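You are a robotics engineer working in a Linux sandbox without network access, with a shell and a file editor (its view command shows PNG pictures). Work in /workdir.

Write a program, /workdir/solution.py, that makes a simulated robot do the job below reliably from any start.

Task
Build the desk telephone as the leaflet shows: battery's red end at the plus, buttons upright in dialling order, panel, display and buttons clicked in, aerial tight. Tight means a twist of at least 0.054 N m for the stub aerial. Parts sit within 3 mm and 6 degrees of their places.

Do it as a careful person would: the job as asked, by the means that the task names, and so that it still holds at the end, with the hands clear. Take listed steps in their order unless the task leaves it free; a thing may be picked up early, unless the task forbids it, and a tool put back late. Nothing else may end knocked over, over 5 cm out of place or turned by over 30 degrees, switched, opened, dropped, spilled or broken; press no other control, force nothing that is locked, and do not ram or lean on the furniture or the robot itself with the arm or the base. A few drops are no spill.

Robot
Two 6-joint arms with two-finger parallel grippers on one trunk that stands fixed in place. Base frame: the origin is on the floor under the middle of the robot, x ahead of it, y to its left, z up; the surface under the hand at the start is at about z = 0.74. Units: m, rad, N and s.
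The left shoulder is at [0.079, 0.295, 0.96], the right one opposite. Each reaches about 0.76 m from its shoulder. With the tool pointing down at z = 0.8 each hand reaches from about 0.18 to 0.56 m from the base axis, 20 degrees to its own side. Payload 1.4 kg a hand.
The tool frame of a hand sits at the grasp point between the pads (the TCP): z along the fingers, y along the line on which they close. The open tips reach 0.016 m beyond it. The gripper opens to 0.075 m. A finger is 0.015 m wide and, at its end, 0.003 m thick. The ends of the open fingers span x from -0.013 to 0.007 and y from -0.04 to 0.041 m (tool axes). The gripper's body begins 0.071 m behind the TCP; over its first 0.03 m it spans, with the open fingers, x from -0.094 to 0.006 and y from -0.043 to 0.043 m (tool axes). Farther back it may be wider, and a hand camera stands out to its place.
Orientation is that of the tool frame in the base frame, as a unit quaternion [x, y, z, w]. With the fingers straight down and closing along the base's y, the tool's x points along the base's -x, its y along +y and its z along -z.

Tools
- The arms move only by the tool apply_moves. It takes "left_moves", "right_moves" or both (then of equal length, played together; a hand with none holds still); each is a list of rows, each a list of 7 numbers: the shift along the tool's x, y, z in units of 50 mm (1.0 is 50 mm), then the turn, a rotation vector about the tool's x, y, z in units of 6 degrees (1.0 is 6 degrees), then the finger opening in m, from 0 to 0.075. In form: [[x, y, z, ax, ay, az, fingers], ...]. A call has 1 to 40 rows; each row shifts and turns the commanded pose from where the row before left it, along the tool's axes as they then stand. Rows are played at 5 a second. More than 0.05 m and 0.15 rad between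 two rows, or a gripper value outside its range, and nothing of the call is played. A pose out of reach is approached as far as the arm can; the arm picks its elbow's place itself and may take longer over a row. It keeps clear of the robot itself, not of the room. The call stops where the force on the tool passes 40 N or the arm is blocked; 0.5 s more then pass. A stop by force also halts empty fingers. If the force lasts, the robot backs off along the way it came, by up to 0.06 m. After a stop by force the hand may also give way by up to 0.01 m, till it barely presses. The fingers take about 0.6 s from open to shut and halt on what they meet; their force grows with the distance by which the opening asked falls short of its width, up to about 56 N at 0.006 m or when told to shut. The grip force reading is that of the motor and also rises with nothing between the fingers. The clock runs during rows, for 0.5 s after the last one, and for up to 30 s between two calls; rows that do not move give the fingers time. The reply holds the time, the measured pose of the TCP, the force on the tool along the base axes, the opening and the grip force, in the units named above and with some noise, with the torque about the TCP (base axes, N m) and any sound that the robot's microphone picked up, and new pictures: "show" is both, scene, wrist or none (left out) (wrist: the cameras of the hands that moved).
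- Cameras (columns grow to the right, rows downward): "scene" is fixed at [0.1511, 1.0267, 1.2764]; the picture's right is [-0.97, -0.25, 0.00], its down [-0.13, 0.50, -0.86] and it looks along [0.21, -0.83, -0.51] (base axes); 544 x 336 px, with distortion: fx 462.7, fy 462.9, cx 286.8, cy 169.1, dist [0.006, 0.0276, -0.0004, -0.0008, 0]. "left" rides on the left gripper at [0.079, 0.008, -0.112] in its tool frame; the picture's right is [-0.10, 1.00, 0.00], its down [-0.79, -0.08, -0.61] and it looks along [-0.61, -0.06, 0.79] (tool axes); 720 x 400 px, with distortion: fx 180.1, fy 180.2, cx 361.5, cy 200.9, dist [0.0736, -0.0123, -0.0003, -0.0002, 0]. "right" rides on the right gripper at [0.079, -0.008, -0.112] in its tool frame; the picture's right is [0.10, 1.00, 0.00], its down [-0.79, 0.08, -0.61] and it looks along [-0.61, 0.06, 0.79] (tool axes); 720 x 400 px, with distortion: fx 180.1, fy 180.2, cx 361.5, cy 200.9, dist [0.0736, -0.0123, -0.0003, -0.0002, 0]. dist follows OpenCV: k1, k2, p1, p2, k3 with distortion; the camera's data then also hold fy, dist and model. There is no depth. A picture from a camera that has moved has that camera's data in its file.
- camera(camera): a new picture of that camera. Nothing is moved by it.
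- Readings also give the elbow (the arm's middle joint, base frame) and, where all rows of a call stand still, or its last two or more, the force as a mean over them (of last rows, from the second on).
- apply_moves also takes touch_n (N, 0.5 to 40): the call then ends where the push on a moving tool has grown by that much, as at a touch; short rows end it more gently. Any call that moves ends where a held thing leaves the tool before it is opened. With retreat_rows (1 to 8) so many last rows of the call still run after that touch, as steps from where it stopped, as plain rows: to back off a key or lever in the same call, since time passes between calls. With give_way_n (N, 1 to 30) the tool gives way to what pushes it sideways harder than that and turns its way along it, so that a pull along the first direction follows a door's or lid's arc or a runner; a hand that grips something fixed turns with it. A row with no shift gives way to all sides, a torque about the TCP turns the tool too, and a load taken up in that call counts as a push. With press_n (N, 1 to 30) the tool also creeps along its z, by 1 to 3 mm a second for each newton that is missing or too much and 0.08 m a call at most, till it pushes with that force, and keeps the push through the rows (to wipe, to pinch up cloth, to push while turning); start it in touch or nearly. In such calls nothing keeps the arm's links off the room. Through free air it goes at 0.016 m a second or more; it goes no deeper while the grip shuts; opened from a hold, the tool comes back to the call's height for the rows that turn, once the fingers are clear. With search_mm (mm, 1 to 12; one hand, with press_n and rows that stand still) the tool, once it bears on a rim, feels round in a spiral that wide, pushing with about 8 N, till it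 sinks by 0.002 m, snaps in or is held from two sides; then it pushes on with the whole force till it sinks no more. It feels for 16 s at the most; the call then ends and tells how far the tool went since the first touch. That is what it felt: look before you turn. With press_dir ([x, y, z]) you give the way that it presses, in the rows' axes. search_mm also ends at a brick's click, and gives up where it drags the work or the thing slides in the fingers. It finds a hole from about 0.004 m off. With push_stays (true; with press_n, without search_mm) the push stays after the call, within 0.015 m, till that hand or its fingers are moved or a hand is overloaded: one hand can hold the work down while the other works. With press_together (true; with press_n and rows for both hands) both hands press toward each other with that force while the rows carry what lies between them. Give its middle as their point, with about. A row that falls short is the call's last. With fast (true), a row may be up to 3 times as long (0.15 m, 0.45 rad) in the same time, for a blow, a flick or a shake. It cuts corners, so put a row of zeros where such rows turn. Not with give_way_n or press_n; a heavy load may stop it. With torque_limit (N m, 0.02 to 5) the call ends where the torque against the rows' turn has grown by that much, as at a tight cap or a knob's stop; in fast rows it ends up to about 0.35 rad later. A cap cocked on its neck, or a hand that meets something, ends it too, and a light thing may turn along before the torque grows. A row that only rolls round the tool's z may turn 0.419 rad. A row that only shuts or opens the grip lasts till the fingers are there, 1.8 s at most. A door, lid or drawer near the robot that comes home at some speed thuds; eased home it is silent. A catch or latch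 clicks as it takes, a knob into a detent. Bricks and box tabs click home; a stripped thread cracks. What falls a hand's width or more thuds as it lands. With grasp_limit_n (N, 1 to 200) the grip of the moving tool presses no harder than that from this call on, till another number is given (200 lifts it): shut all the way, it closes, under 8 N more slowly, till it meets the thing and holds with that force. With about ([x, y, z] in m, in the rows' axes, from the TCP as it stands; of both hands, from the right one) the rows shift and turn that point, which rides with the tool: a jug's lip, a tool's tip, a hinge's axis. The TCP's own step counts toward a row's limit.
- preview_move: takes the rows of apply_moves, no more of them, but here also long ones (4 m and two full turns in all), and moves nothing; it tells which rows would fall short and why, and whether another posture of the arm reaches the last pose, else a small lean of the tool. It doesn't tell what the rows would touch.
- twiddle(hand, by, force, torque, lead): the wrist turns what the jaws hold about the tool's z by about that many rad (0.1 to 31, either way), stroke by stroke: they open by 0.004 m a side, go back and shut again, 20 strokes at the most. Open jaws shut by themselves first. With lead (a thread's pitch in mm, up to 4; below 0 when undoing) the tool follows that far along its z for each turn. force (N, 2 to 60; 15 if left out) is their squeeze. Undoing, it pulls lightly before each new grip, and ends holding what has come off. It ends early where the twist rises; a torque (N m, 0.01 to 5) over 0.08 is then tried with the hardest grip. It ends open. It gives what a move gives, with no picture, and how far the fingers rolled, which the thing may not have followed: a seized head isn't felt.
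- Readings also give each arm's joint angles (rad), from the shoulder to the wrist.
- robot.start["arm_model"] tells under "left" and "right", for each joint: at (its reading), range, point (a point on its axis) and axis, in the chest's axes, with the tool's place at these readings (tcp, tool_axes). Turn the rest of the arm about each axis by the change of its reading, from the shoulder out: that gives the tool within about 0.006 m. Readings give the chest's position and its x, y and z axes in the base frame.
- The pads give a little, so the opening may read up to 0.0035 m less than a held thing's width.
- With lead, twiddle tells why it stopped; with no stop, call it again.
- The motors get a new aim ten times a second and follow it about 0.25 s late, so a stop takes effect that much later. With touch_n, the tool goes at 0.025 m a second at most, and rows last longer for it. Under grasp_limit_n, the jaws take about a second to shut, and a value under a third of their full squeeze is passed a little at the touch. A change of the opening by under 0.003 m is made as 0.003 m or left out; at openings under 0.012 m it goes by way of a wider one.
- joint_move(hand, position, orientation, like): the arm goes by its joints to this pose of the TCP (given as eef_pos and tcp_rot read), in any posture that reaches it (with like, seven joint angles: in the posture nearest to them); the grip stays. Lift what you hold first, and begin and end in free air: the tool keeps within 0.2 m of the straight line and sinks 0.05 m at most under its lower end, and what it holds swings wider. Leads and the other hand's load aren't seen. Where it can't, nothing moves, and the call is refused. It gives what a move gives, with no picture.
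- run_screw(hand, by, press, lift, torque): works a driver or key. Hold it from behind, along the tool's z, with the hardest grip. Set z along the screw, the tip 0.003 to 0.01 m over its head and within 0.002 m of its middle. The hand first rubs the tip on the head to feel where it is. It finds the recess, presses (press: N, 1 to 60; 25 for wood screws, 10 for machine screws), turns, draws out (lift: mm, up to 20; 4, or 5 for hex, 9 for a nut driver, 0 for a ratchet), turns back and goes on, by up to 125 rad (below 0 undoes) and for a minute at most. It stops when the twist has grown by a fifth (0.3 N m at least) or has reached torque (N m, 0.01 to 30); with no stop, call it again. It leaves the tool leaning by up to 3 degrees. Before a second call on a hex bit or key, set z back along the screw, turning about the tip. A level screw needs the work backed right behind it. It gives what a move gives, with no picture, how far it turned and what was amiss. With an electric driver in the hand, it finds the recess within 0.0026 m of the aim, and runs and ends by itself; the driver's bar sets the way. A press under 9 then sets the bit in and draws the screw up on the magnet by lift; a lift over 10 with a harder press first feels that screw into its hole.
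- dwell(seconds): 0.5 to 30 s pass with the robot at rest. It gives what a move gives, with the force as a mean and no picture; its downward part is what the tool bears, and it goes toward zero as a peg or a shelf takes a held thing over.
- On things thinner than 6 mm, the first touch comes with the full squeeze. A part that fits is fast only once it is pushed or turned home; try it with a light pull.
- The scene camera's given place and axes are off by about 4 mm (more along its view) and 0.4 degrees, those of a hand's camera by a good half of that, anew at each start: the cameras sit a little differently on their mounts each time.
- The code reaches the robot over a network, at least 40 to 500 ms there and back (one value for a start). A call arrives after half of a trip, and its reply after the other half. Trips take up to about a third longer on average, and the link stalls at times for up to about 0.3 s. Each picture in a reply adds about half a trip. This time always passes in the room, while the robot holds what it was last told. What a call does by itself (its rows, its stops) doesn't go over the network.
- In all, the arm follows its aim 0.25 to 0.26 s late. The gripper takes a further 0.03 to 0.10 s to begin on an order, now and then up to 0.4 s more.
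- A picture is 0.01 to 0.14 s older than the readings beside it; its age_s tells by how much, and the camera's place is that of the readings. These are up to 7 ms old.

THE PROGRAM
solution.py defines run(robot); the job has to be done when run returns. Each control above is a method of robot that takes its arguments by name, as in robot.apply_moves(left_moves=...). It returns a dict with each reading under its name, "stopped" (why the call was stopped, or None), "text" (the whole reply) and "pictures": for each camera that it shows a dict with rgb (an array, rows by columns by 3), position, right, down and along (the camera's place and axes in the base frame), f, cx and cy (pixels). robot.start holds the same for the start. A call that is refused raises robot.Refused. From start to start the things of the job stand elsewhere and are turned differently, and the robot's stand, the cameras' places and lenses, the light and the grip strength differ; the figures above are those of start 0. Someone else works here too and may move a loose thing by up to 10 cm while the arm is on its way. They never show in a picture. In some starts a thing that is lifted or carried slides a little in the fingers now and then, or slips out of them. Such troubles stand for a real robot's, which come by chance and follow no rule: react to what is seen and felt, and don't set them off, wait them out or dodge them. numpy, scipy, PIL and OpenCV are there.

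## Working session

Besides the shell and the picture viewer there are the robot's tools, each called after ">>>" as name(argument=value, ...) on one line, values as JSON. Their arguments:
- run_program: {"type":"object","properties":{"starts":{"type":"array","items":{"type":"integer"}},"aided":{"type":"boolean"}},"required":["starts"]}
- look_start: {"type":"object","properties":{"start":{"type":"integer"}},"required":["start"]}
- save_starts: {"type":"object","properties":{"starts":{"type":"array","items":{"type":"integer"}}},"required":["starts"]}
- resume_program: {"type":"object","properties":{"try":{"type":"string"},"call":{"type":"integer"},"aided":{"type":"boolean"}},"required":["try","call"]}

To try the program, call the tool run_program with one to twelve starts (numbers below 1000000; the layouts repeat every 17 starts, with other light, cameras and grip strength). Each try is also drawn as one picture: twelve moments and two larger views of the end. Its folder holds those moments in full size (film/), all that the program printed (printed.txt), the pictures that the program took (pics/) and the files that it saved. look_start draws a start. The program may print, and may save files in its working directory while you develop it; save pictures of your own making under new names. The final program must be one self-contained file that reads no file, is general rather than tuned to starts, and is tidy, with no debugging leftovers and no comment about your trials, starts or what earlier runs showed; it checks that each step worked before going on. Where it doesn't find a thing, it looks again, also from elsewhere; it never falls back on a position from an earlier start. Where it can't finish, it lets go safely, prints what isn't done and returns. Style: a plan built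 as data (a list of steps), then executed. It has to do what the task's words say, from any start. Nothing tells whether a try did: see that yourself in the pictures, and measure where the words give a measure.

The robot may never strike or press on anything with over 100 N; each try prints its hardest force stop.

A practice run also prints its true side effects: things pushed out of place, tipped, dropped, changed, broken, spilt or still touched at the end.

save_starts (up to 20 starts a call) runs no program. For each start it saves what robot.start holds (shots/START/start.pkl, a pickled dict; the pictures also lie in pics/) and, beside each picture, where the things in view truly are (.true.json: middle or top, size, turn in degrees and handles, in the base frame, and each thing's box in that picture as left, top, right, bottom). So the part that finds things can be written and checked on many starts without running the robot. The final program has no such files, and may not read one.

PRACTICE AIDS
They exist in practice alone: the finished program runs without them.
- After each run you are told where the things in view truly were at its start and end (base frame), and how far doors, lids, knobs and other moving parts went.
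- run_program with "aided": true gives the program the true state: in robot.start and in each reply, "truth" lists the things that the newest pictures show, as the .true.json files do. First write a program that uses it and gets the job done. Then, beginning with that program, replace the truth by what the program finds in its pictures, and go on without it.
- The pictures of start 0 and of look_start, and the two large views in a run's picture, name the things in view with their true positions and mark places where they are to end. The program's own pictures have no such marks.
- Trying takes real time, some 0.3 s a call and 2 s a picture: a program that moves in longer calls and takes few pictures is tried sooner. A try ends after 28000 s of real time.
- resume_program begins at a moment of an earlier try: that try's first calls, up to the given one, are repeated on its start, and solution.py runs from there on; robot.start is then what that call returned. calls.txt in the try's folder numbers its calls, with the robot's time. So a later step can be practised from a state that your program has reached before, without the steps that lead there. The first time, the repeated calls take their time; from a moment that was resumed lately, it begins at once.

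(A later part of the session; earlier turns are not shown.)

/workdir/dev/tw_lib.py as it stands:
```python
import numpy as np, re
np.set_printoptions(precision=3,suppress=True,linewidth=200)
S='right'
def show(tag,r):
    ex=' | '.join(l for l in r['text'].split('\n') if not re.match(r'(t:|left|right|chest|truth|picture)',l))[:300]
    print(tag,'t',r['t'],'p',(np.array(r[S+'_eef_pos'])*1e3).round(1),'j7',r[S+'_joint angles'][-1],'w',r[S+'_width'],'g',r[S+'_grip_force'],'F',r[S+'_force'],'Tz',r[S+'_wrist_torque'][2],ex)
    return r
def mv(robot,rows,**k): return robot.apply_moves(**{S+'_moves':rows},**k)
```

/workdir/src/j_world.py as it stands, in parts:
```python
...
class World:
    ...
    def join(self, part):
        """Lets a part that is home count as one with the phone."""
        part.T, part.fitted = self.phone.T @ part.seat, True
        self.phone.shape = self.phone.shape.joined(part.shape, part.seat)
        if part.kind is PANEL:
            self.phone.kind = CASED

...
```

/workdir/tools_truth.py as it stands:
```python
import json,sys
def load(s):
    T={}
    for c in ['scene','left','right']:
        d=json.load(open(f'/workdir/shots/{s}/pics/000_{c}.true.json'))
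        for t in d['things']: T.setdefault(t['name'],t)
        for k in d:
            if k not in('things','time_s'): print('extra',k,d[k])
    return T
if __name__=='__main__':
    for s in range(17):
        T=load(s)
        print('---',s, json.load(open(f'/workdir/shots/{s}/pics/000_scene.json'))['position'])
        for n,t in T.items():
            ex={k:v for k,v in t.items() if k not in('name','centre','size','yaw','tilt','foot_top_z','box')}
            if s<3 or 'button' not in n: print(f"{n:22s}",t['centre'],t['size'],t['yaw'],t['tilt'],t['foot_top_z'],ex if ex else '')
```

```bash
cd /workdir; python - <<'E'
import json,glob
from tools_truth import load
for s in (0,1,6):
    T=load(s)
    print([n for n in T])
    for n,t in T.items():
        if 'aer' in n or 'ant' in n or 'stub' in n: print(t)
E
cat runs/020_start57/notes.txt | tail -30
```

```text
['telephone base', 'phone cell pack', 'round loudspeaker', 'main circuit board', 'cordless handset', 'keypad panel', 'display unit', 'number one button', 'number two button', 'number three button', 'number four button', 'number five button', 'number six button', 'call button', 'number seven button', 'number eight button']
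['telephone base', 'phone cell pack', 'round loudspeaker', 'main circuit board', 'cordless handset', 'keypad panel', 'display unit', 'number one button', 'number two button', 'number three button', 'number four button', 'number five button', 'number six button', 'call button', 'number seven button', 'number eight button']
['telephone base', 'phone cell pack', 'round loudspeaker', 'main circuit board', 'cordless handset', 'keypad panel', 'display unit', 'number one button', 'number two button', 'number three button', 'number four button', 'number five button', 'number six button', 'call button', 'number seven button', 'number eight button']
#234       seen mat 0.65 [0. 1.] cam [ 0.6 -0.5  0.8 -0.   0.1 -0.1] base:68 boar:71 2:76 6:71 8:64 [-0.   0.2  0. ]
#234       held 0.37 -> 0.41 [-0.3 -0.2 -0.2  0.2 -0.5  0. ]
#234       wide 0.41 [-0.3 -0.2 -0.2  0.2 -0.5  0. ]
#234     sight off [ 0.5 -1.3  5.5 -0.6  0.  -0.1] push 9.22
#235 TROUBLE screw on the aerial the aerial does not go in
#238       seen mat 0.70 [0. 0.] cam [ 0.3  0.1 -1.  -0.1  0.2  0.3] base:58 boar:76 2:79 3:71 5:75 6:92 7:70 8:64 [-0.7  1.1  0.6]
#238       held 0.62 -> 0.63 [-0.1  0.2 -0.1 -0.1 -0.  -0. ]
#240    put z -0.5 1.05 tilt 1
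#243       seen mat 0.71 [0. 1.] cam [ 1.2 -0.1 -0.   0.1 -0.  -0.1] base:59 boar:71 aeri:77 2:78 5:74 6:84 8:71 [ 0.2  0.1 -0. ]
#243    lies 0.73 [ 1.2 -0.1 -0.2 -0.7 -0.2  0.7]
#245 hop aerial 0.01 None [0 0]
#247       seen mat 0.72 [0. 1.] cam [ 1.5 -1.   1.   0.1  0.1 -0.4] base:59 boar:73 aeri:73 2:78 6:84 8:71 [0.1 0.1 0. ]
#247  take aerial right lean 0 sup 0.74 [-0.1  0.3 -0.1 -0.2 -0.   1.3]
#252       seen mat 0.68 [0. 0.] cam [-0.1  0.3  0.2  0.   0.1  0.2] base:58 boar:66 aeri:68 2:75 3:68 5:71 6:92 7:69 8:66 0:71 [ 0.2 -0.2  0. ]
#252    grip [-0.9 -1.  -0.1  0.2 -0.2 -0.1] w 12.4 sup 0.64 [-0.4  0.2 -0.  -0.1  0.  -0. ] sz 0.30
#255       seen mat 0.63 [0. 1.] cam [ 0.4 -1.6  0.7 -0.1 -0.2 -0.3] base:67 boar:65 2:79 6:72 [ 0.1  0.4 -0.3]
#255       held 0.46 -> 0.48 [-0.1 -0.2  0.1  0.1 -0.   0. ]
#255     sight off [ 2.6 -1.7 23.8 -0.3 -0.4 -0.4] push -0.72
#257       seen mat 0.63 [0. 1.] cam [ 0.3 -0.7 -0.   0.   0.1 -0. ] base:72 boar:71 2:79 6:70 8:63 [ 0.   0.1 -0.1]
#257       held 0.41 -> 0.43 [-0.2 -0.2  0.1  0.  -0.2  0. ]
#257       wide 0.43 [-0.2 -0.2  0.1  0.  -0.2  0. ]
#257     sight off [-0.2 -1.9 13.6 -0.2 -0.   0.3] push 0.94
#259     settled in 2 [-0.   0.6  0.5 -0.4  0.2  0.5]
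#260     kin [-0.1  0.1  2.7 -0.5  0.2  0.4] 
#261       press 1.5 [1.23, 0.56, 7.03] [439.1   2.7 831.5] 
#262       seen mat 0.64 [0. 1.] cam [ 0.1 -0.1  1.   0.  -0.1  0. ] base:71 boar:69 2:76 6:64 8:65 [ 0.  -0.  -0.1]
#262       held 0.27 -> 0.35 [-1.  -0.4  0.2  0.3 -1.3  0. ]
#262       wide 0.35 [-1.  -0.4  0.2  0.3 -1.3  0. ]
#262     sight off [ 0.3 -0.1  3.1 -0.5  0.1  0.5] push 7.16
#263 HALT right [0.745, 0.899, 0.0, 1.121, 1.145, 1.555, -1.845]
```

```bash
cd /workdir; cat dev/tw_lib.py > solution.py; cat >> solution.py <<'E'
from scipy.spatial.transform import Rotation
def yaw(r):
    R=Rotation.from_quat(r[S+'_tcp_rot']).as_matrix(); return np.arctan2(R[1,0],R[0,0])
def roll(robot,a,w,rest=0,step=0.14,**k):
    n=int(np.ceil(abs(a)/step)); return mv(robot,[[0,0,0,0,0,a/n/np.radians(6),w]]*n+[[0]*6+[w]]*rest,**k)
def tr(r):
    T=r.get('truth') or []
    T=T.get('things',T) if isinstance(T,dict) else T
    return ' '.join('%s %s yaw %s tilt %s;'%(t['name'][:9],np.round(np.array(t['centre'])*1e3),t.get('yaw'),t.get('tilt')) for t in T if 'aer' in t['name'] or 'ant' in t['name'] or 'base' in t['name'])+' n%d'%len(T)
def run(robot):
    r=robot.start; y0=yaw(r); total=0
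    r=mv(robot,[[0]*6+[0]],show='wrist'); print(tr(r), [k for k in r if k.startswith(S)]); print([t for t in r['truth'] if 'aer' in t['name']])
    for s in range(3):
        r=mv(robot,[[0]*6+[0]]*5,grasp_limit_n=30); ya=yaw(r)
        r=roll(robot,1.15,0,torque_limit=0.05,show='wrist'); print('rolled %.1f'%np.degrees(ya-yaw(r)),tr(r))
        q=mv(robot,[[0]*6+[0.026]]*3)
        r=roll(robot,yaw(q)-y0,0.026,show='wrist'); print('back',tr(r))
E
```

```text
(no output)
```

>>> resume_program(try="020_start57", call=263, aided=true)

```text
start 57: the program ran to its end; ended at 582 s after 13 calls; force stops 0; side effects: none; picture: runs/026_start57/film.png
truly, at the start (base frame, m): telephone base middle [0.365, 0.08, 0.758], turned -90.0 degrees; phone cell pack middle [0.465, 0.479, 0.752], turned 137.0 degrees; round loudspeaker middle [0.211, 0.512, 0.753], turned -23.0 degrees; main circuit board middle [0.498, -0.125, 0.759], turned -90.0 degrees; cordless handset middle [0.334, 0.402, 0.764], turned 92.0 degrees; keypad panel middle [0.365, 0.28, 0.758], turned -90.0 degrees; display unit middle [0.479, -0.312, 0.755], turned 9.0 degrees; number one button middle [0.258, -0.236, 0.754], turned -94.0 degrees; number two button middle [0.362, -0.132, 0.754], turned -86.0 degrees; number three button middle [0.258, -0.132, 0.754], turned -91.0 degrees; number four button middle [0.362, -0.236, 0.754], turned -89.0 degrees; number five button middle [0.31, -0.132, 0.754], turned -97.0 degrees; number six button middle [0.43, -0.088, 0.753], turned 103.0 degrees; call button middle [0.28, -0.039, 0.753], turned 12.0 degrees; number seven button middle [0.362, -0.184, 0.754], turned -96.0 degrees; number eight button middle [0.202, -0.107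, 0.752], turned -43.0 degrees
truly, at the end (base frame, m): telephone base middle [0.367, 0.082, 0.758], turned -89.0 degrees; phone cell pack middle [0.465, 0.479, 0.752], turned 137.0 degrees; round loudspeaker middle [0.211, 0.514, 0.752], turned -24.0 degrees; main circuit board middle [0.498, -0.125, 0.759], turned -90.0 degrees; cordless handset middle [0.334, 0.402, 0.764], turned 92.0 degrees; keypad panel middle [0.368, 0.053, 0.778], turned -89.0 degrees; display unit middle [0.428, 0.068, 0.789], turned -89.0 degrees; number one button middle [0.258, -0.236, 0.754], turned -94.0 degrees; number two button middle [0.362, -0.132, 0.754], turned -86.0 degrees; number three button middle [0.258, -0.132, 0.754], turned -91.0 degrees; number four button middle [0.362, -0.236, 0.754], turned -89.0 degrees; number five button middle [0.31, -0.132, 0.754], turned -97.0 degrees; number six button middle [0.43, -0.088, 0.753], turned 103.0 degrees; call button middle [0.383, 0.007, 0.781], turned -89.0 degrees; number seven button middle [0.362, -0.184, 0.754], turned -96.0 degrees; number eight button middle [0.202, -0.107, 0.752], turned -43.0 degrees
telephone [365.  80. 758.] yaw -90.0 tilt 0; n16 ['right_eef_pos', 'right_tcp_rot', 'right_force', 'right_mean force', 'right_wrist_torque', 'right_width', 'right_grip_force', 'right_joint angles', 'right_elbow', "right joints allow a turn about the tool's z of"]
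[]
rolled 64.2 telephone [365.  80. 758.] yaw -90.0 tilt 0; n16
back telephone [365.  80. 758.] yaw -90.0 tilt 0; n16
rolled 64.4 telephone [367.  81. 759.] yaw -89.0 tilt 0; n16
back telephone [367.  81. 758.] yaw -89.0 tilt 0; n16
rolled 64.2 telephone [367.  82. 758.] yaw -89.0 tilt 0; n16
back telephone [367.  82. 758.] yaw -89.0 tilt 0; n16
```

```bash
cd /workdir; cat dev/tw_lib.py > solution.py; cat >> dev/tw_lib2.py <<'E'
from scipy.spatial.transform import Rotation
def yaw(r):
    R=Rotation.from_quat(r[S+'_tcp_rot']).as_matrix(); return np.arctan2(R[1,0],R[0,0])
def roll(robot,a,w,rest=0,step=0.14,**k):
    n=int(np.ceil(abs(a)/step)); return mv(robot,[[0,0,0,0,0,a/n/np.radians(6),w]]*n+[[0]*6+[w]]*rest,**k)
def tr(robot):
    T=robot.camera(camera='left').get('truth') or []
    return ' '.join('%s %s yaw %s tilt %s;'%(t['name'][:4],np.round(np.array(t['centre'])*1e3),t.get('yaw'),t.get('tilt')) for t in T if 'aer' in t['name'] or 'ant' in t['name'] or 'base' in t['name'])+' n%d'%len(T)
E
cat dev/tw_lib2.py >> solution.py; cat >> solution.py <<'E'
def run(robot):
    print(tr(robot))
    for k in range(4):
        robot.apply_moves(left_moves=[[0,0,0,0,0,1.0,0.075]]*2); print(tr(robot))
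    r=robot.camera(camera='left'); print([t['name'] for t in r['truth']]); print([t for t in r['truth'] if 'aer' in t['name']])
E
```

```text
(no output)
```

>>> resume_program(try="020_start57", call=263, aided=true)

```text
start 57: the program ran to its end; ended at 558 s after 10 calls; force stops 0; side effects: dp aerial is still touched; picture: runs/027_start57/film.png
truly, at the start (base frame, m): telephone base middle [0.365, 0.08, 0.758], turned -90.0 degrees; phone cell pack middle [0.465, 0.479, 0.752], turned 137.0 degrees; round loudspeaker middle [0.211, 0.512, 0.753], turned -23.0 degrees; main circuit board middle [0.498, -0.125, 0.759], turned -90.0 degrees; cordless handset middle [0.334, 0.402, 0.764], turned 92.0 degrees; keypad panel middle [0.365, 0.28, 0.758], turned -90.0 degrees; display unit middle [0.479, -0.312, 0.755], turned 9.0 degrees; number one button middle [0.258, -0.236, 0.754], turned -94.0 degrees; number two button middle [0.362, -0.132, 0.754], turned -86.0 degrees; number three button middle [0.258, -0.132, 0.754], turned -91.0 degrees; number four button middle [0.362, -0.236, 0.754], turned -89.0 degrees; number five button middle [0.31, -0.132, 0.754], turned -97.0 degrees; number six button middle [0.43, -0.088, 0.753], turned 103.0 degrees; call button middle [0.28, -0.039, 0.753], turned 12.0 degrees; number seven button middle [0.362, -0.184, 0.754], turned -96.0 degrees; number eight button middle [0.202, -0.107, 0.752], turned -43.0 degrees
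truly, at the end (base frame, m): telephone base middle [0.365, 0.08, 0.758], turned -90.0 degrees; phone cell pack middle [0.465, 0.479, 0.752], turned 137.0 degrees; round loudspeaker middle [0.211, 0.514, 0.752], turned -24.0 degrees; main circuit board middle [0.498, -0.125, 0.759], turned -90.0 degrees; cordless handset middle [0.334, 0.402, 0.764], turned 92.0 degrees; keypad panel middle [0.365, 0.051, 0.778], turned -90.0 degrees; display unit middle [0.425, 0.065, 0.789], turned -90.0 degrees; number one button middle [0.258, -0.236, 0.754], turned -94.0 degrees; number two button middle [0.362, -0.132, 0.754], turned -86.0 degrees; number three button middle [0.258, -0.132, 0.754], turned -91.0 degrees; number four button middle [0.362, -0.236, 0.754], turned -89.0 degrees; number five button middle [0.31, -0.132, 0.754], turned -97.0 degrees; number six button middle [0.43, -0.088, 0.753], turned 103.0 degrees; call button middle [0.379, 0.005, 0.781], turned -90.0 degrees; number seven button middle [0.362, -0.184, 0.754], turned -96.0 degrees; number eight button middle [0.202, -0.107, 0.752], turned -43.0 degrees
tele [365.  80. 758.] yaw -90.0 tilt 0; n16
tele [365.  80. 758.] yaw -90.0 tilt 0; n16
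tele [365.  80. 758.] yaw -90.0 tilt 0; n16
tele [365.  80. 758.] yaw -90.0 tilt 0; n16
tele [365.  80. 758.] yaw -90.0 tilt 0; n16
['telephone base', 'phone cell pack', 'round loudspeaker', 'main circuit board', 'cordless handset', 'keypad panel', 'display unit', 'number one button', 'number two button', 'number three button', 'number four button', 'number five button', 'number six button', 'call button', 'number seven button', 'number eight button']
[]
```

```bash
cd /workdir; cat dev/tw_lib.py dev/tw_lib2.py > solution.py; cat >> solution.py <<'E'
def run(robot):
    for k in range(5):
        robot.apply_moves(left_moves=[[0,0,0,0,0,-1.0,0.075]]*2)
        r=robot.camera(camera='left'); print([t['name'].replace('number ','')[:6] for t in r['truth']]); print([t for t in r['truth'] if 'aer' in t['name']])
E
```

```text
(no output)
```

>>> resume_program(try="020_start57", call=263, aided=true)

```text
start 57: the program ran to its end; ended at 559 s after 10 calls; force stops 0; side effects: dp aerial is still touched; picture: runs/028_start57/film.png
truly, at the start (base frame, m): telephone base middle [0.365, 0.08, 0.758], turned -90.0 degrees; phone cell pack middle [0.465, 0.479, 0.752], turned 137.0 degrees; round loudspeaker middle [0.211, 0.512, 0.753], turned -23.0 degrees; main circuit board middle [0.498, -0.125, 0.759], turned -90.0 degrees; cordless handset middle [0.334, 0.402, 0.764], turned 92.0 degrees; keypad panel middle [0.365, 0.28, 0.758], turned -90.0 degrees; display unit middle [0.479, -0.312, 0.755], turned 9.0 degrees; number one button middle [0.258, -0.236, 0.754], turned -94.0 degrees; number two button middle [0.362, -0.132, 0.754], turned -86.0 degrees; number three button middle [0.258, -0.132, 0.754], turned -91.0 degrees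; number four button middle [0.362, -0.236, 0.754], turned -89.0 degrees; number five button middle [0.31, -0.132, 0.754], turned -97.0 degrees; number six button middle [0.43, -0.088, 0.753], turned 103.0 degrees; call button middle [0.28, -0.039, 0.753], turned 12.0 degrees; number seven button middle [0.362, -0.184, 0.754], turned -96.0 degrees; number eight button middle [0.202, -0.107, 0.752], turned -43.0 degrees
truly, at the end (base frame, m): telephone base middle [0.365, 0.08, 0.758], turned -90.0 degrees; phone cell pack middle [0.465, 0.479, 0.752], turned 137.0 degrees; round loudspeaker middle [0.211, 0.514, 0.752], turned -24.0 degrees; main circuit board middle [0.498, -0.125, 0.759], turned -90.0 degrees; cordless handset middle [0.334, 0.402, 0.764], turned 92.0 degrees; keypad panel middle [0.365, 0.051, 0.778], turned -90.0 degrees; display unit middle [0.425, 0.065, 0.789], turned -90.0 degrees; number one button middle [0.258, -0.236, 0.754], turned -94.0 degrees; number two button middle [0.362, -0.132, 0.754], turned -86.0 degrees; number three button middle [0.258, -0.132, 0.754], turned -91.0 degrees; number four button middle [0.362, -0.236, 0.754], turned -89.0 degrees; number five button middle [0.31, -0.132, 0.754], turned -97.0 degrees; number six button middle [0.43, -0.088, 0.753], turned 103.0 degrees; call button middle [0.379, 0.005, 0.781], turned -90.0 degrees; number seven button middle [0.362, -0.184, 0.754], turned -96.0 degrees; number eight button middle [0.202, -0.107, 0.752], turned -43.0 degrees
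['teleph', 'phone ', 'round ', 'main c', 'cordle', 'keypad', 'displa', 'one bu', 'two bu', 'three ', 'four b', 'five b', 'six bu', 'call b', 'seven ', 'eight ']
[]
['teleph', 'phone ', 'round ', 'main c', 'cordle', 'keypad', 'displa', 'one bu', 'two bu', 'three ', 'four b', 'five b', 'six bu', 'call b', 'seven ', 'eight ']
[]
['teleph', 'phone ', 'round ', 'main c', 'cordle', 'keypad', 'displa', 'one bu', 'two bu', 'three ', 'four b', 'five b', 'six bu', 'call b', 'seven ', 'eight ']
[]
['teleph', 'phone ', 'round ', 'main c', 'cordle', 'keypad', 'displa', 'one bu', 'two bu', 'three ', 'four b', 'five b', 'six bu', 'call b', 'seven ', 'eight ']
[]
['teleph', 'phone ', 'round ', 'main c', 'cordle', 'keypad', 'displa', 'one bu', 'two bu', 'three ', 'four b', 'five b', 'six bu', 'call b', 'seven ', 'eight ']
[]
```

```bash
cd /workdir; cat dev/tw_lib.py dev/tw_lib2.py > solution.py; cat >> solution.py <<'E'
def run(robot):
    r=robot.start; y0=yaw(r); total=0; out=[]
    def stroke(grip,lim,step=0.14,by=1.15,back=True):
        nonlocal total
        r=mv(robot,[[0]*6+[0]]*5,grasp_limit_n=grip); ya=yaw(r); g=r[S+'_grip_force']
        r=roll(robot,by,0,step=step,torque_limit=lim); total+=ya-yaw(r)
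        out.append(' '.join(map(str,('grip %d w %.4f lim %.2f rolled %.3f total %.2f Tz %.2f'%(grip,r[S+'_width'],lim,ya-yaw(r),total,r[S+'_wrist_torque'][2]),r.get('heard') or '',(r['stopped'] or '')[11:50]))))
        stop=r['stopped']
        q=mv(robot,[[0]*6+[0.026]]*3)
        if back: roll(robot,yaw(q)-y0,0.026)
        return stop
    def scan(step,n,grip=40):
        nonlocal total
        r=mv(robot,[[0]*6+[0]]*5,grasp_limit_n=grip); ya=yaw(r); L=[]
        for k in range(1,n+1):
            r=roll(robot,step,0,1); L.append('%.0f/%.0f'%(1e3*(step*k-(ya-yaw(r))),100*r[S+'_wrist_torque'][2])+(r.get('heard') or '')+(r['stopped'] or ''))
        total+=ya-yaw(r); out.append('scan %.3f lag/Tz: '%step+' '.join(L)+' total %.2f'%total); mv(robot,[[0]*6+[0.026]]*3)
    for s in range(22):
        if stroke(30,0.045) and total>12: break
    del out[:-1]
    roll(robot,0.4,0.026)
    stroke(40,0.08,0.02,0.6,False); scan(-0.02,16)
    stroke(40,0.08,0.02,0.7,False); stroke(40,0.08,0.02,0.4,False); roll(robot,-0.2,0.026); stroke(40,0.08,0.02,0.4,False); scan(-0.02,16)
    stroke(40,0.11,0.02,0.7,False);  stroke(40,0.11,0.02,0.4,False); scan(-0.02,20); scan(0.02,18)
    print('\n'.join(out))
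    show('open',mv(robot,[[0]*6+[0.04]]*4)); mv(robot,[[0,0,-.8,0,0,0,0.04]])
E
```

```text
(no output)
```

>>> resume_program(try="020_start57", call=263)

```text
start 57: the program ran to its end; ended at 868 s after 168 calls; force stops 0; side effects: none; picture: runs/029_start57/film.png
truly, at the start (base frame, m): telephone base middle [0.365, 0.08, 0.758], turned -90.0 degrees; phone cell pack middle [0.465, 0.479, 0.752], turned 137.0 degrees; round loudspeaker middle [0.211, 0.512, 0.753], turned -23.0 degrees; main circuit board middle [0.498, -0.125, 0.759], turned -90.0 degrees; cordless handset middle [0.334, 0.402, 0.764], turned 92.0 degrees; keypad panel middle [0.365, 0.28, 0.758], turned -90.0 degrees; display unit middle [0.479, -0.312, 0.755], turned 9.0 degrees; number one button middle [0.258, -0.236, 0.754], turned -94.0 degrees; number two button middle [0.362, -0.132, 0.754], turned -86.0 degrees; number three button middle [0.258, -0.132, 0.754], turned -91.0 degrees; number four button middle [0.362, -0.236, 0.754], turned -89.0 degrees; number five button middle [0.31, -0.132, 0.754], turned -97.0 degrees; number six button middle [0.43, -0.088, 0.753], turned 103.0 degrees; call button middle [0.28, -0.039, 0.753], turned 12.0 degrees; number seven button middle [0.362, -0.184, 0.754], turned -96.0 degrees; number eight button middle [0.202, -0.107, 0.752], turned -43.0 degrees
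truly, at the end (base frame, m): telephone base middle [0.376, 0.068, 0.758], turned -85.0 degrees; phone cell pack middle [0.465, 0.479, 0.752], turned 137.0 degrees; round loudspeaker middle [0.211, 0.514, 0.752], turned -24.0 degrees; main circuit board middle [0.498, -0.125, 0.759], turned -90.0 degrees; cordless handset middle [0.334, 0.402, 0.764], turned 92.0 degrees; keypad panel middle [0.378, 0.039, 0.778], turned -85.0 degrees; display unit middle [0.437, 0.058, 0.789], turned -85.0 degrees; number one button middle [0.258, -0.236, 0.754], turned -94.0 degrees; number two button middle [0.362, -0.132, 0.754], turned -86.0 degrees; number three button middle [0.258, -0.132, 0.754], turned -91.0 degrees; number four button middle [0.362, -0.236, 0.754], turned -89.0 degrees; number five button middle [0.31, -0.132, 0.754], turned -97.0 degrees; number six button middle [0.43, -0.088, 0.753], turned 103.0 degrees; call button middle [0.396, -0.005, 0.781], turned -85.0 degrees; number seven button middle [0.362, -0.184, 0.754], turned -96.0 degrees; number eight button middle [0.202, -0.107, 0.752], turned -43.0 degrees
grip 30 w 0.0126 lim 0.04 rolled 0.672 total 18.62 Tz -0.14  row 7 (right hand): the torque grew by 
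grip 40 w 0.0122 lim 0.08 rolled 0.267 total 18.89 Tz 0.02  row 16 (right hand): the torque grew by
scan -0.020 lag/Tz: -16/-8 -19/-10 -17/-15 -11/-11 -16/-11 -17/-16 -10/-10 -11/-11 -10/-10 -12/-12 -13/-10 -14/-8 -15/-10 -10/-11 -13/-13 -6/-10 total 18.58
grip 40 w 0.0124 lim 0.08 rolled 0.117 total 18.69 Tz -0.07  row 8 (right hand): the torque grew by 
grip 40 w 0.0124 lim 0.08 rolled 0.038 total 18.73 Tz -0.02  row 4 (right hand): the torque grew by 
grip 40 w 0.0124 lim 0.08 rolled 0.030 total 18.76 Tz 0.00  row 4 (right hand): the torque grew by 
scan -0.020 lag/Tz: -14/-11 -18/-17 -14/-10 -16/-13 -13/-13 -16/-15 -8/-14 -13/-16 -20/-18 -19/-11 -7/-6 -8/-8 -9/-9 -18/-10 -7/-7 -15/-11 total 18.46
grip 40 w 0.0122 lim 0.11 rolled 0.343 total 18.80 Tz 0.04  row 22 (right hand): the torque grew by
grip 40 w 0.0124 lim 0.11 rolled 0.011 total 18.81 Tz 0.11  row 4 (right hand): the torque grew by 
scan -0.020 lag/Tz: -14/-11 -16/-15 -20/-12 -14/-16 -14/-8 -23/-14 -24/-17 -22/-13 -22/-10 -19/-13 -16/-11 -17/-12 -21/-11 -20/-16 -15/-13 -10/-6 -11/-12 -16/-3 -18/-7 -15/-13 total 18.43
scan 0.020 lag/Tz: 16/10 24/5 21/10 16/9 25/11 22/12 19/9 20/12 17/10 29/14 10/-3stopped in row 2 (right hand): the held thing left the tool; the commanded pose is now the measured one 19/1 20/-2 21/1 17/4 17/2 18/4 18/6 total 18.77
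open t 867.0 p [444.9  -0.6 833.3] j7 -1.536 w 0.0399 g 0.0 F [-4.9, -4.7, -0.6] Tz 0.04
```

```bash
cd /workdir; grep -n "sight off\|kin \|TROUBLE\|settled" runs/020_start57/notes.txt | sed -n '/#19[0-9]/,/#236/p' | head -40; cat dev/tw_lib.py dev/tw_lib2.py > solution.py; cat >> solution.py <<'E'
def run(robot):
    r=show('start',robot.start); w=0.0
    r=show('search',mv(robot,[[0]*6+[w]]*3,press_n=8,search_mm=3,show='wrist')); print({k:v for k,v in r.items() if not k.startswith(('left','right','chest','text','pict'))})
    r=show('still',mv(robot,[[0]*6+[w]]*3))
    r=show('up',mv(robot,[[0,0,-0.4,0,0,0,w]]+[[0]*6+[w]]*2))
E
```

```text
178:#197     sight off [-2.5  2.1 23.9  0.7 -0.  -0.2] push -0.54
181:#199     sight off [-2.3 -1.9 13.1 -0.6  0.4  0. ] push -0.47
182:#201     settled in 2 [-0.2  0.5 -0.5 -0.6  0.4  0.2]
183:#202     kin [-0.8 -1.   5.8 -1.   0.2  0.4] 
187:#203     sight off [-0.4  0.7  5.9 -1.3  0.2  0.6] push 10.31
191:#206     sight off [ 0.6 -3.8 17.4 -0.3 -0.2  0. ] push 0.66
192:#210     settled in 4 [-0.3  0.4  1.3 -0.2 -0.2  0.2]
193:#211     kin [ 0.1 -0.9  5.5 -0.5 -0.4  0.1] 
197:#212     sight off [ 1.2 -1.8  7.1 -0.4 -0.6 -0. ] push 8.7
200:#215     sight off [-1.5 -1.2 16.9 -0.2  0.4 -0.1] push 0.33
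201:#218     settled in 3 [ 0.1 -0.2 -0.2  0.1  0.2 -0.2]
202:#219     kin [-0.5 -1.1  5.5 -0.1  0.2 -0.2] 
206:#220     sight off [-0.8  1.2  5.7 -0.2  0.3  0. ] push 8.68
209:#223     sight off [-3.3 -2.5 15.1 -0.7  0.7 -0.1] push 0.24
210:#224     settled in 1 [ 0.6  0.2 -0.3  0.  -0.1 -0.2]
211:#225     kin [-0.5 -0.7  5.  -0.1 -0.  -0.2] 
215:#226     sight off [-0.3 -0.5  5.8 -0.  -0.1 -0.1] push 7.06
218:#229     sight off [-1.1 -2.5 18.1 -0.4  0.2 -0.2] push 1.17
219:#232     settled in 3 [ 0.2 -0.1 -0.5 -0.4  0.1 -0.1]
220:#233     kin [-0.1 -0.7  5.  -0.5  0.   0. ] 
224:#234     sight off [ 0.5 -1.3  5.5 -0.6  0.  -0.1] push 9.22
225:#235 TROUBLE screw on the aerial the aerial does not go in
238:#255     sight off [ 2.6 -1.7 23.8 -0.3 -0.4 -0.4] push -0.72
242:#257     sight off [-0.2 -1.9 13.6 -0.2 -0.   0.3] push 0.94
243:#259     settled in 2 [-0.   0.6  0.5 -0.4  0.2  0.5]
244:#260     kin [-0.1  0.1  2.7 -0.5  0.2  0.4] 
249:#262     sight off [ 0.3 -0.1  3.1 -0.5  0.1  0.5] push 7.16
```

>>> resume_program(try="020_start57", call=203)

```text
start 57: the program ran to its end; ended at 463 s after 3 calls; force stops 0; side effects: dp aerial is still touched; picture: runs/030_start57/film.png
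truly, at the start (base frame, m): telephone base middle [0.365, 0.08, 0.758], turned -90.0 degrees; phone cell pack middle [0.465, 0.479, 0.752], turned 137.0 degrees; round loudspeaker middle [0.211, 0.512, 0.753], turned -23.0 degrees; main circuit board middle [0.498, -0.125, 0.759], turned -90.0 degrees; cordless handset middle [0.334, 0.402, 0.764], turned 92.0 degrees; keypad panel middle [0.365, 0.28, 0.758], turned -90.0 degrees; display unit middle [0.479, -0.312, 0.755], turned 9.0 degrees; number one button middle [0.258, -0.236, 0.754], turned -94.0 degrees; number two button middle [0.362, -0.132, 0.754], turned -86.0 degrees; number three button middle [0.258, -0.132, 0.754], turned -91.0 degrees; number four button middle [0.362, -0.236, 0.754], turned -89.0 degrees; number five button middle [0.31, -0.132, 0.754], turned -97.0 degrees; number six button middle [0.43, -0.088, 0.753], turned 103.0 degrees; call button middle [0.28, -0.039, 0.753], turned 12.0 degrees; number seven button middle [0.362, -0.184, 0.754], turned -96.0 degrees; number eight button middle [0.202, -0.107, 0.752], turned -43.0 degrees
truly, at the end (base frame, m): telephone base middle [0.365, 0.08, 0.758], turned -90.0 degrees; phone cell pack middle [0.465, 0.479, 0.752], turned 137.0 degrees; round loudspeaker middle [0.211, 0.514, 0.752], turned -24.0 degrees; main circuit board middle [0.498, -0.125, 0.759], turned -90.0 degrees; cordless handset middle [0.334, 0.402, 0.764], turned 92.0 degrees; keypad panel middle [0.365, 0.051, 0.778], turned -90.0 degrees; display unit middle [0.425, 0.065, 0.789], turned -90.0 degrees; number one button middle [0.258, -0.236, 0.754], turned -94.0 degrees; number two button middle [0.362, -0.132, 0.754], turned -86.0 degrees; number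 three button middle [0.258, -0.132, 0.754], turned -91.0 degrees; number four button middle [0.362, -0.236, 0.754], turned -89.0 degrees; number five button middle [0.31, -0.132, 0.754], turned -97.0 degrees; number six button middle [0.43, -0.088, 0.753], turned 103.0 degrees; call button middle [0.379, 0.005, 0.781], turned -90.0 degrees; number seven button middle [0.362, -0.184, 0.754], turned -96.0 degrees; number eight button middle [0.202, -0.107, 0.752], turned -43.0 degrees
start t 443.2 p [441.2   3.3 835.3] j7 -1.833 w 0.0122 g 49.9 F [0.5, 2.2, 10.2] Tz -0.02 
search t 460.5 p [440.4   5.5 834.5] j7 -1.81 w 0.0122 g 50.1 F [-2.8, -4.4, 10.1] Tz 0.06 the right tool went since the first touch: [0.0003, 0.0009, 0.0001]
{'stopped': None, 't': 460.5, 'the right tool went since the first touch': [0.0003, 0.0009, 0.0001]}
still t 461.9 p [440.7   5.2 834.5] j7 -1.81 w 0.0122 g 50.0 F [-3.2, -3.1, 9.3] Tz 0.01 
up t 463.2 p [438.4   9.9 845.6] j7 -1.815 w 0.0122 g 50.1 F [-0.9, -1.5, 0.4] Tz -0.04
```

```bash
cd /workdir; cat dev/tw_lib.py dev/tw_lib2.py > solution.py; cat >> solution.py <<'E'
def run(robot):
    r=show('start',robot.start); w=0.0
    for k in range(8): r=show('roll',roll(robot,0.14,0,1))
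    for k in range(4): r=show('back',roll(robot,-0.28,0,1))
    for k in range(3): r=show('down',mv(robot,[[0,0,0.06,0,0,0,w]]+[[0]*6+[w]]*2))
    r=show('up',mv(robot,[[0,0,-0.18,0,0,0,w]]+[[0]*6+[w]]*2))
    r=show('open',mv(robot,[[0]*6+[0.03]]*4,show='wrist'))
E
```

```text
(no output)
```

>>> resume_program(try="020_start57", call=203)

```text
start 57: the program ran to its end; ended at 465 s after 17 calls; force stops 0; side effects: dp aerial is still touched; picture: runs/031_start57/film.png
truly, at the start (base frame, m): telephone base middle [0.365, 0.08, 0.758], turned -90.0 degrees; phone cell pack middle [0.465, 0.479, 0.752], turned 137.0 degrees; round loudspeaker middle [0.211, 0.512, 0.753], turned -23.0 degrees; main circuit board middle [0.498, -0.125, 0.759], turned -90.0 degrees; cordless handset middle [0.334, 0.402, 0.764], turned 92.0 degrees; keypad panel middle [0.365, 0.28, 0.758], turned -90.0 degrees; display unit middle [0.479, -0.312, 0.755], turned 9.0 degrees; number one button middle [0.258, -0.236, 0.754], turned -94.0 degrees; number two button middle [0.362, -0.132, 0.754], turned -86.0 degrees; number three button middle [0.258, -0.132, 0.754], turned -91.0 degrees; number four button middle [0.362, -0.236, 0.754], turned -89.0 degrees; number five button middle [0.31, -0.132, 0.754], turned -97.0 degrees; number six button middle [0.43, -0.088, 0.753], turned 103.0 degrees; call button middle [0.28, -0.039, 0.753], turned 12.0 degrees; number seven button middle [0.362, -0.184, 0.754], turned -96.0 degrees; number eight button middle [0.202, -0.107, 0.752], turned -43.0 degrees
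truly, at the end (base frame, m): telephone base middle [0.365, 0.08, 0.758], turned -90.0 degrees; phone cell pack middle [0.465, 0.479, 0.752], turned 137.0 degrees; round loudspeaker middle [0.211, 0.514, 0.752], turned -24.0 degrees; main circuit board middle [0.498, -0.125, 0.759], turned -90.0 degrees; cordless handset middle [0.334, 0.402, 0.764], turned 92.0 degrees; keypad panel middle [0.365, 0.051, 0.778], turned -90.0 degrees; display unit middle [0.425, 0.065, 0.789], turned -90.0 degrees; number one button middle [0.258, -0.236, 0.754], turned -94.0 degrees; number two button middle [0.362, -0.132, 0.754], turned -86.0 degrees; number three button middle [0.258, -0.132, 0.754], turned -91.0 degrees; number four button middle [0.362, -0.236, 0.754], turned -89.0 degrees; number five button middle [0.31, -0.132, 0.754], turned -97.0 degrees; number six button middle [0.43, -0.088, 0.753], turned 103.0 degrees; call button middle [0.379, 0.005, 0.781], turned -90.0 degrees; number seven button middle [0.362, -0.184, 0.754], turned -96.0 degrees; number eight button middle [0.202, -0.107, 0.752], turned -43.0 degrees
start t 443.2 p [441.2   3.3 835.3] j7 -1.833 w 0.0122 g 49.9 F [0.5, 2.2, 10.2] Tz -0.02 
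roll t 444.5 p [442.5   3.3 835.4] j7 -1.707 w 0.0122 g 50.1 F [-4.0, -3.0, 7.0] Tz 0.04 
roll t 445.6 p [443.7   3.  835.7] j7 -1.571 w 0.0122 g 50.4 F [-0.8, 2.1, 11.0] Tz 0.02 
roll t 446.7 p [444.2   2.8 835.9] j7 -1.431 w 0.0122 g 49.7 F [-4.2, -3.0, 7.0] Tz 0.02 
roll t 447.9 p [444.7   2.5 836. ] j7 -1.293 w 0.0122 g 49.6 F [-3.0, -3.2, 5.7] Tz 0.02 
roll t 449.0 p [444.9   2.1 836. ] j7 -1.157 w 0.0122 g 49.7 F [-3.3, -3.2, 7.1] Tz 0.01 
roll t 450.3 p [445.    1.8 836.2] j7 -1.021 w 0.0122 g 49.8 F [-4.8, -3.9, 5.8] Tz 0.04 
roll t 451.6 p [445.5   1.2 836.2] j7 -0.89 w 0.0122 g 50.1 F [-3.4, -2.8, 6.9] Tz 0.05 
roll t 452.7 p [445.2   0.3 836.4] j7 -0.766 w 0.0122 g 49.7 F [1.4, 1.1, 8.7] Tz 0.06 
back t 454.1 p [444.5   1.  836.4] j7 -0.998 w 0.0122 g 49.8 F [-0.2, 0.6, 8.8] Tz 0.0 
back t 455.4 p [444.2   2.1 836.1] j7 -1.26 w 0.0122 g 50.1 F [-2.2, -0.4, 7.1] Tz -0.06 
back t 456.8 p [443.6   3.2 835.3] j7 -1.534 w 0.0122 g 49.9 F [1.3, 3.7, 11.4] Tz -0.08 
back t 458.1 p [443.1   3.6 835.4] j7 -1.819 w 0.0122 g 49.9 F [0.8, 4.0, 10.3] Tz -0.07 
down t 459.4 p [443.2   3.4 834.8] j7 -1.827 w 0.0122 g 49.5 F [0.7, 3.2, 13.0] Tz -0.03 
down t 460.7 p [443.1   3.6 834. ] j7 -1.827 w 0.0122 g 49.5 F [-1.5, 2.5, 14.7] Tz -0.02 
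down t 462.0 p [443.3   3.5 833.5] j7 -1.827 w 0.0122 g 49.9 F [-1.0, 3.1, 19.0] Tz -0.04 
up t 463.3 p [443.8   3.7 835.3] j7 -1.827 w 0.0122 g 49.9 F [-4.5, -3.4, 6.4] Tz -0.02 
open t 465.1 p [443.1   3.8 832. ] j7 -1.831 w 0.03 g 0.0 F [0.4, 0.8, 1.4] Tz -0.04
```

```bash
cd /workdir; ls runs/031_start57/pics runs/030_start57/pics; python - <<'E'
import cv2,glob,numpy as np
a=cv2.imread(sorted(glob.glob('runs/031_start57/pics/*right.png'))[-1]); b=cv2.imread(sorted(glob.glob('runs/030_start57/pics/*right.png'))[-1])
c=cv2.imread(sorted(glob.glob('runs/026_start57/pics/*right.png'))[0])
cr=lambda i: cv2.resize(i[130:260,310:420],None,fx=4.5,fy=4.5,interpolation=cv2.INTER_CUBIC)
cv2.imwrite('/tmp/a.png',np.hstack([cr(b),cr(a),cr(c)]))
E
```

```text
runs/030_start57/pics:
239_right.json
239_right.png
240_right.json
240_right.png

runs/031_start57/pics:
240_right.json
240_right.png
257_right.json
257_right.png
```

View /tmp/a.png

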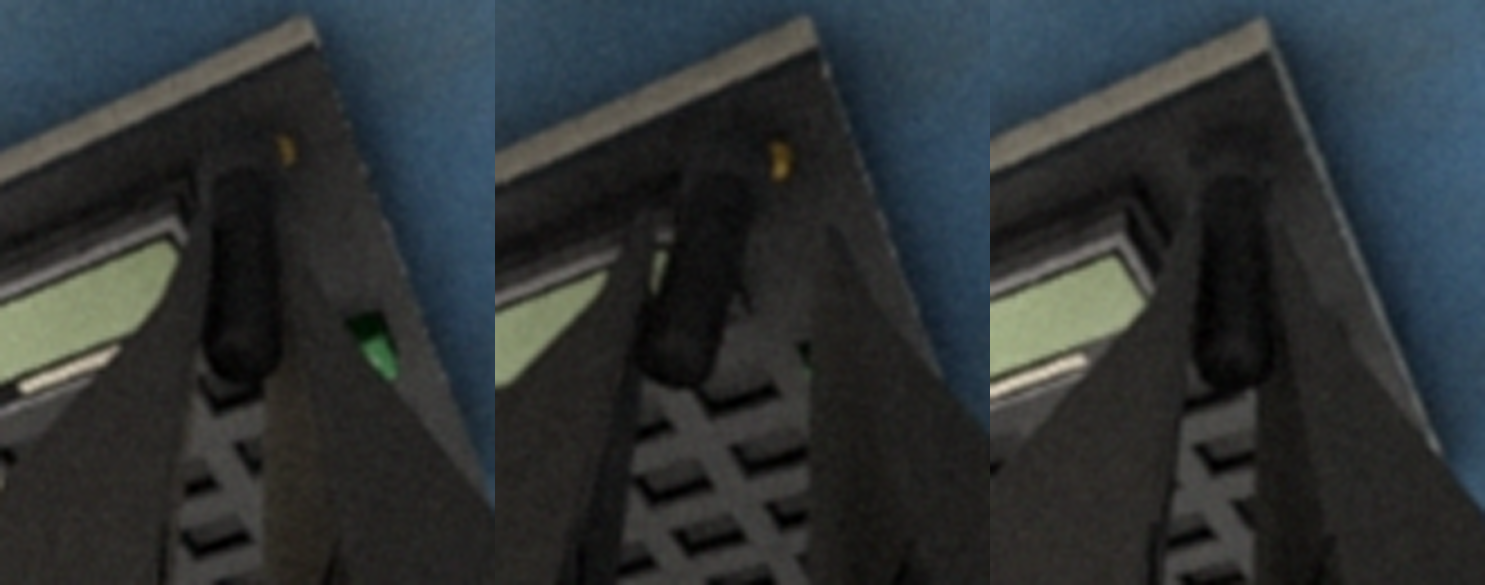

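```bash
cd /workdir; sed -n 160,190p runs/020_start57/notes.txt | cut -c1-200
```

```text
#174  take aerial right lean 36 sup 0.86 [-0.1 -0.1  0.   0.  -0.  -0. ]
#178       seen mat 0.85 [1. 0.] cam [-0.5 -1.1 -0.3  0.1 -0.2 -0.2] boar:70 aeri:77 1:69 2:68 3:66 4:73 5:63 7:73 9:83 0:79 #:68 [0. 0. 0.]
#178    grip [ 0.5 -0.   0.2 -0.3  0.1 -0.1] w 12.4 sup 0.76 [ 0.3 -0.6  0.1  0.3 -0.  -0.3] sz 0.41
#181       seen mat 0.44 [0. 2.] cam [ 0.1 -0.4 -0.5  0.3 -0.   0.1] base:59 boar:67 2:69 4:62 5:63 6:65 7:68 8:82 9:34 0:38 [0.3 7.9 0.7]
#181       held 0.79 -> 0.81 [-0.2  0.1  0.4 -0.1 -0.4  0. ]
#183    put z 0.3 3.47 tilt 1
#186       seen mat 0.39 [0. 0.] cam [ 0.3  0.2  0.  -0.2  0.  -0.1] boar:71 aeri:78 2:66 4:92 5:72 6:61 7:68 8:79 None
#186    lies 0.81 [ 1.1  0.3 -0.1  0.   0.  -7.1]
#188       seen mat 0.60 [1. 0.] cam [ 0.   0.2  0.1  0.1 -0.1 -0.2] boar:81 aeri:69 2:64 3:71 4:88 5:73 7:77 8:75 9:75 0:74 #:76 None
#188  check button 9 0.70 [0.57 0.2  0.01]
#188 hop aerial 0.01 None [0 0]
#190       seen mat 0.56 [0. 0.] cam [-0.3 -1.   0.   0.  -0.1  0. ] boar:76 aeri:67 2:73 3:78 4:91 5:71 7:87 9:88 0:85 None
#190  take aerial right lean 1 sup 0.67 [-0.1 -0.2 -0.1  0.3 -0.8 -0.3]
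#194       seen mat 0.51 [0. 0.] cam [-0.3 -0.   0.4  0.   0.1 -0.1] base:57 boar:67 aeri:63 2:72 4:94 5:72 6:66 7:86 8:71 0:83 [-1.  -7.5 -0.5]
#194    grip [ 0.5  1.   0.8  0.1  0.3 -0.2] w 12.2 sup 0.58 [ 0.   0.5  0.1 -0.4 -0.2 -0. ] sz 0.32
#197       seen mat 0.60 [0. 1.] cam [-3.2  1.5  1.1 -0.1 -0.2  0.1] base:66 boar:70 2:79 6:70 [-0.2  0.4 -0.1]
#197       held 0.42 -> 0.43 [-0.3 -0.3 -0.   0.2 -0.3  0. ]
#197       wide 0.43 [-0.3 -0.3 -0.   0.2 -0.3  0. ]
#197     sight off [-2.5  2.1 23.9  0.7 -0.  -0.2] push -0.54
#199       seen mat 0.61 [1. 1.] cam [-0.4  0.2  0.  -0.   0.   0. ] base:67 boar:69 2:79 6:72 8:62 [-0.1  0.3 -0.1]
#199       held 0.39 -> 0.44 [ 0.5 -0.4  0.3  0.2  0.6  0. ]
#199     sight off [-2.3 -1.9 13.1 -0.6  0.4  0. ] push -0.47
#201     settled in 2 [-0.2  0.5 -0.5 -0.6  0.4  0.2]
#202     kin [-0.8 -1.   5.8 -1.   0.2  0.4] 
#203       seen mat 0.63 [0. 1.] cam [ 0.5  0.5  0.8 -0.  -0.  -0. ] base:68 boar:70 2:77 6:69 8:64 [ 0.7 -0.8 -0.2]
#203       held 0.29 -> 0.35 [-0.1 -0.4 -0.3  0.3 -0.1  0. ]
#203       wide 0.35 [-0.1 -0.4 -0.3  0.3 -0.1  0. ]
#203     sight off [-0.4  0.7  5.9 -1.3  0.2  0.6] push 10.31
#206       seen mat 0.64 [1. 1.] cam [-0.  -0.1  0.1 -0.2 -0.2 -0. ] base:67 boar:68 2:76 6:67 8:67 [-0.6  0.8  0.1]
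#206       held 0.41 -> 0.42 [-0.1 -0.2  0.   0.1 -0.1  0. ]
#206       wide 0.42 [-0.1 -0.2  0.   0.1 -0.1  0. ]
```

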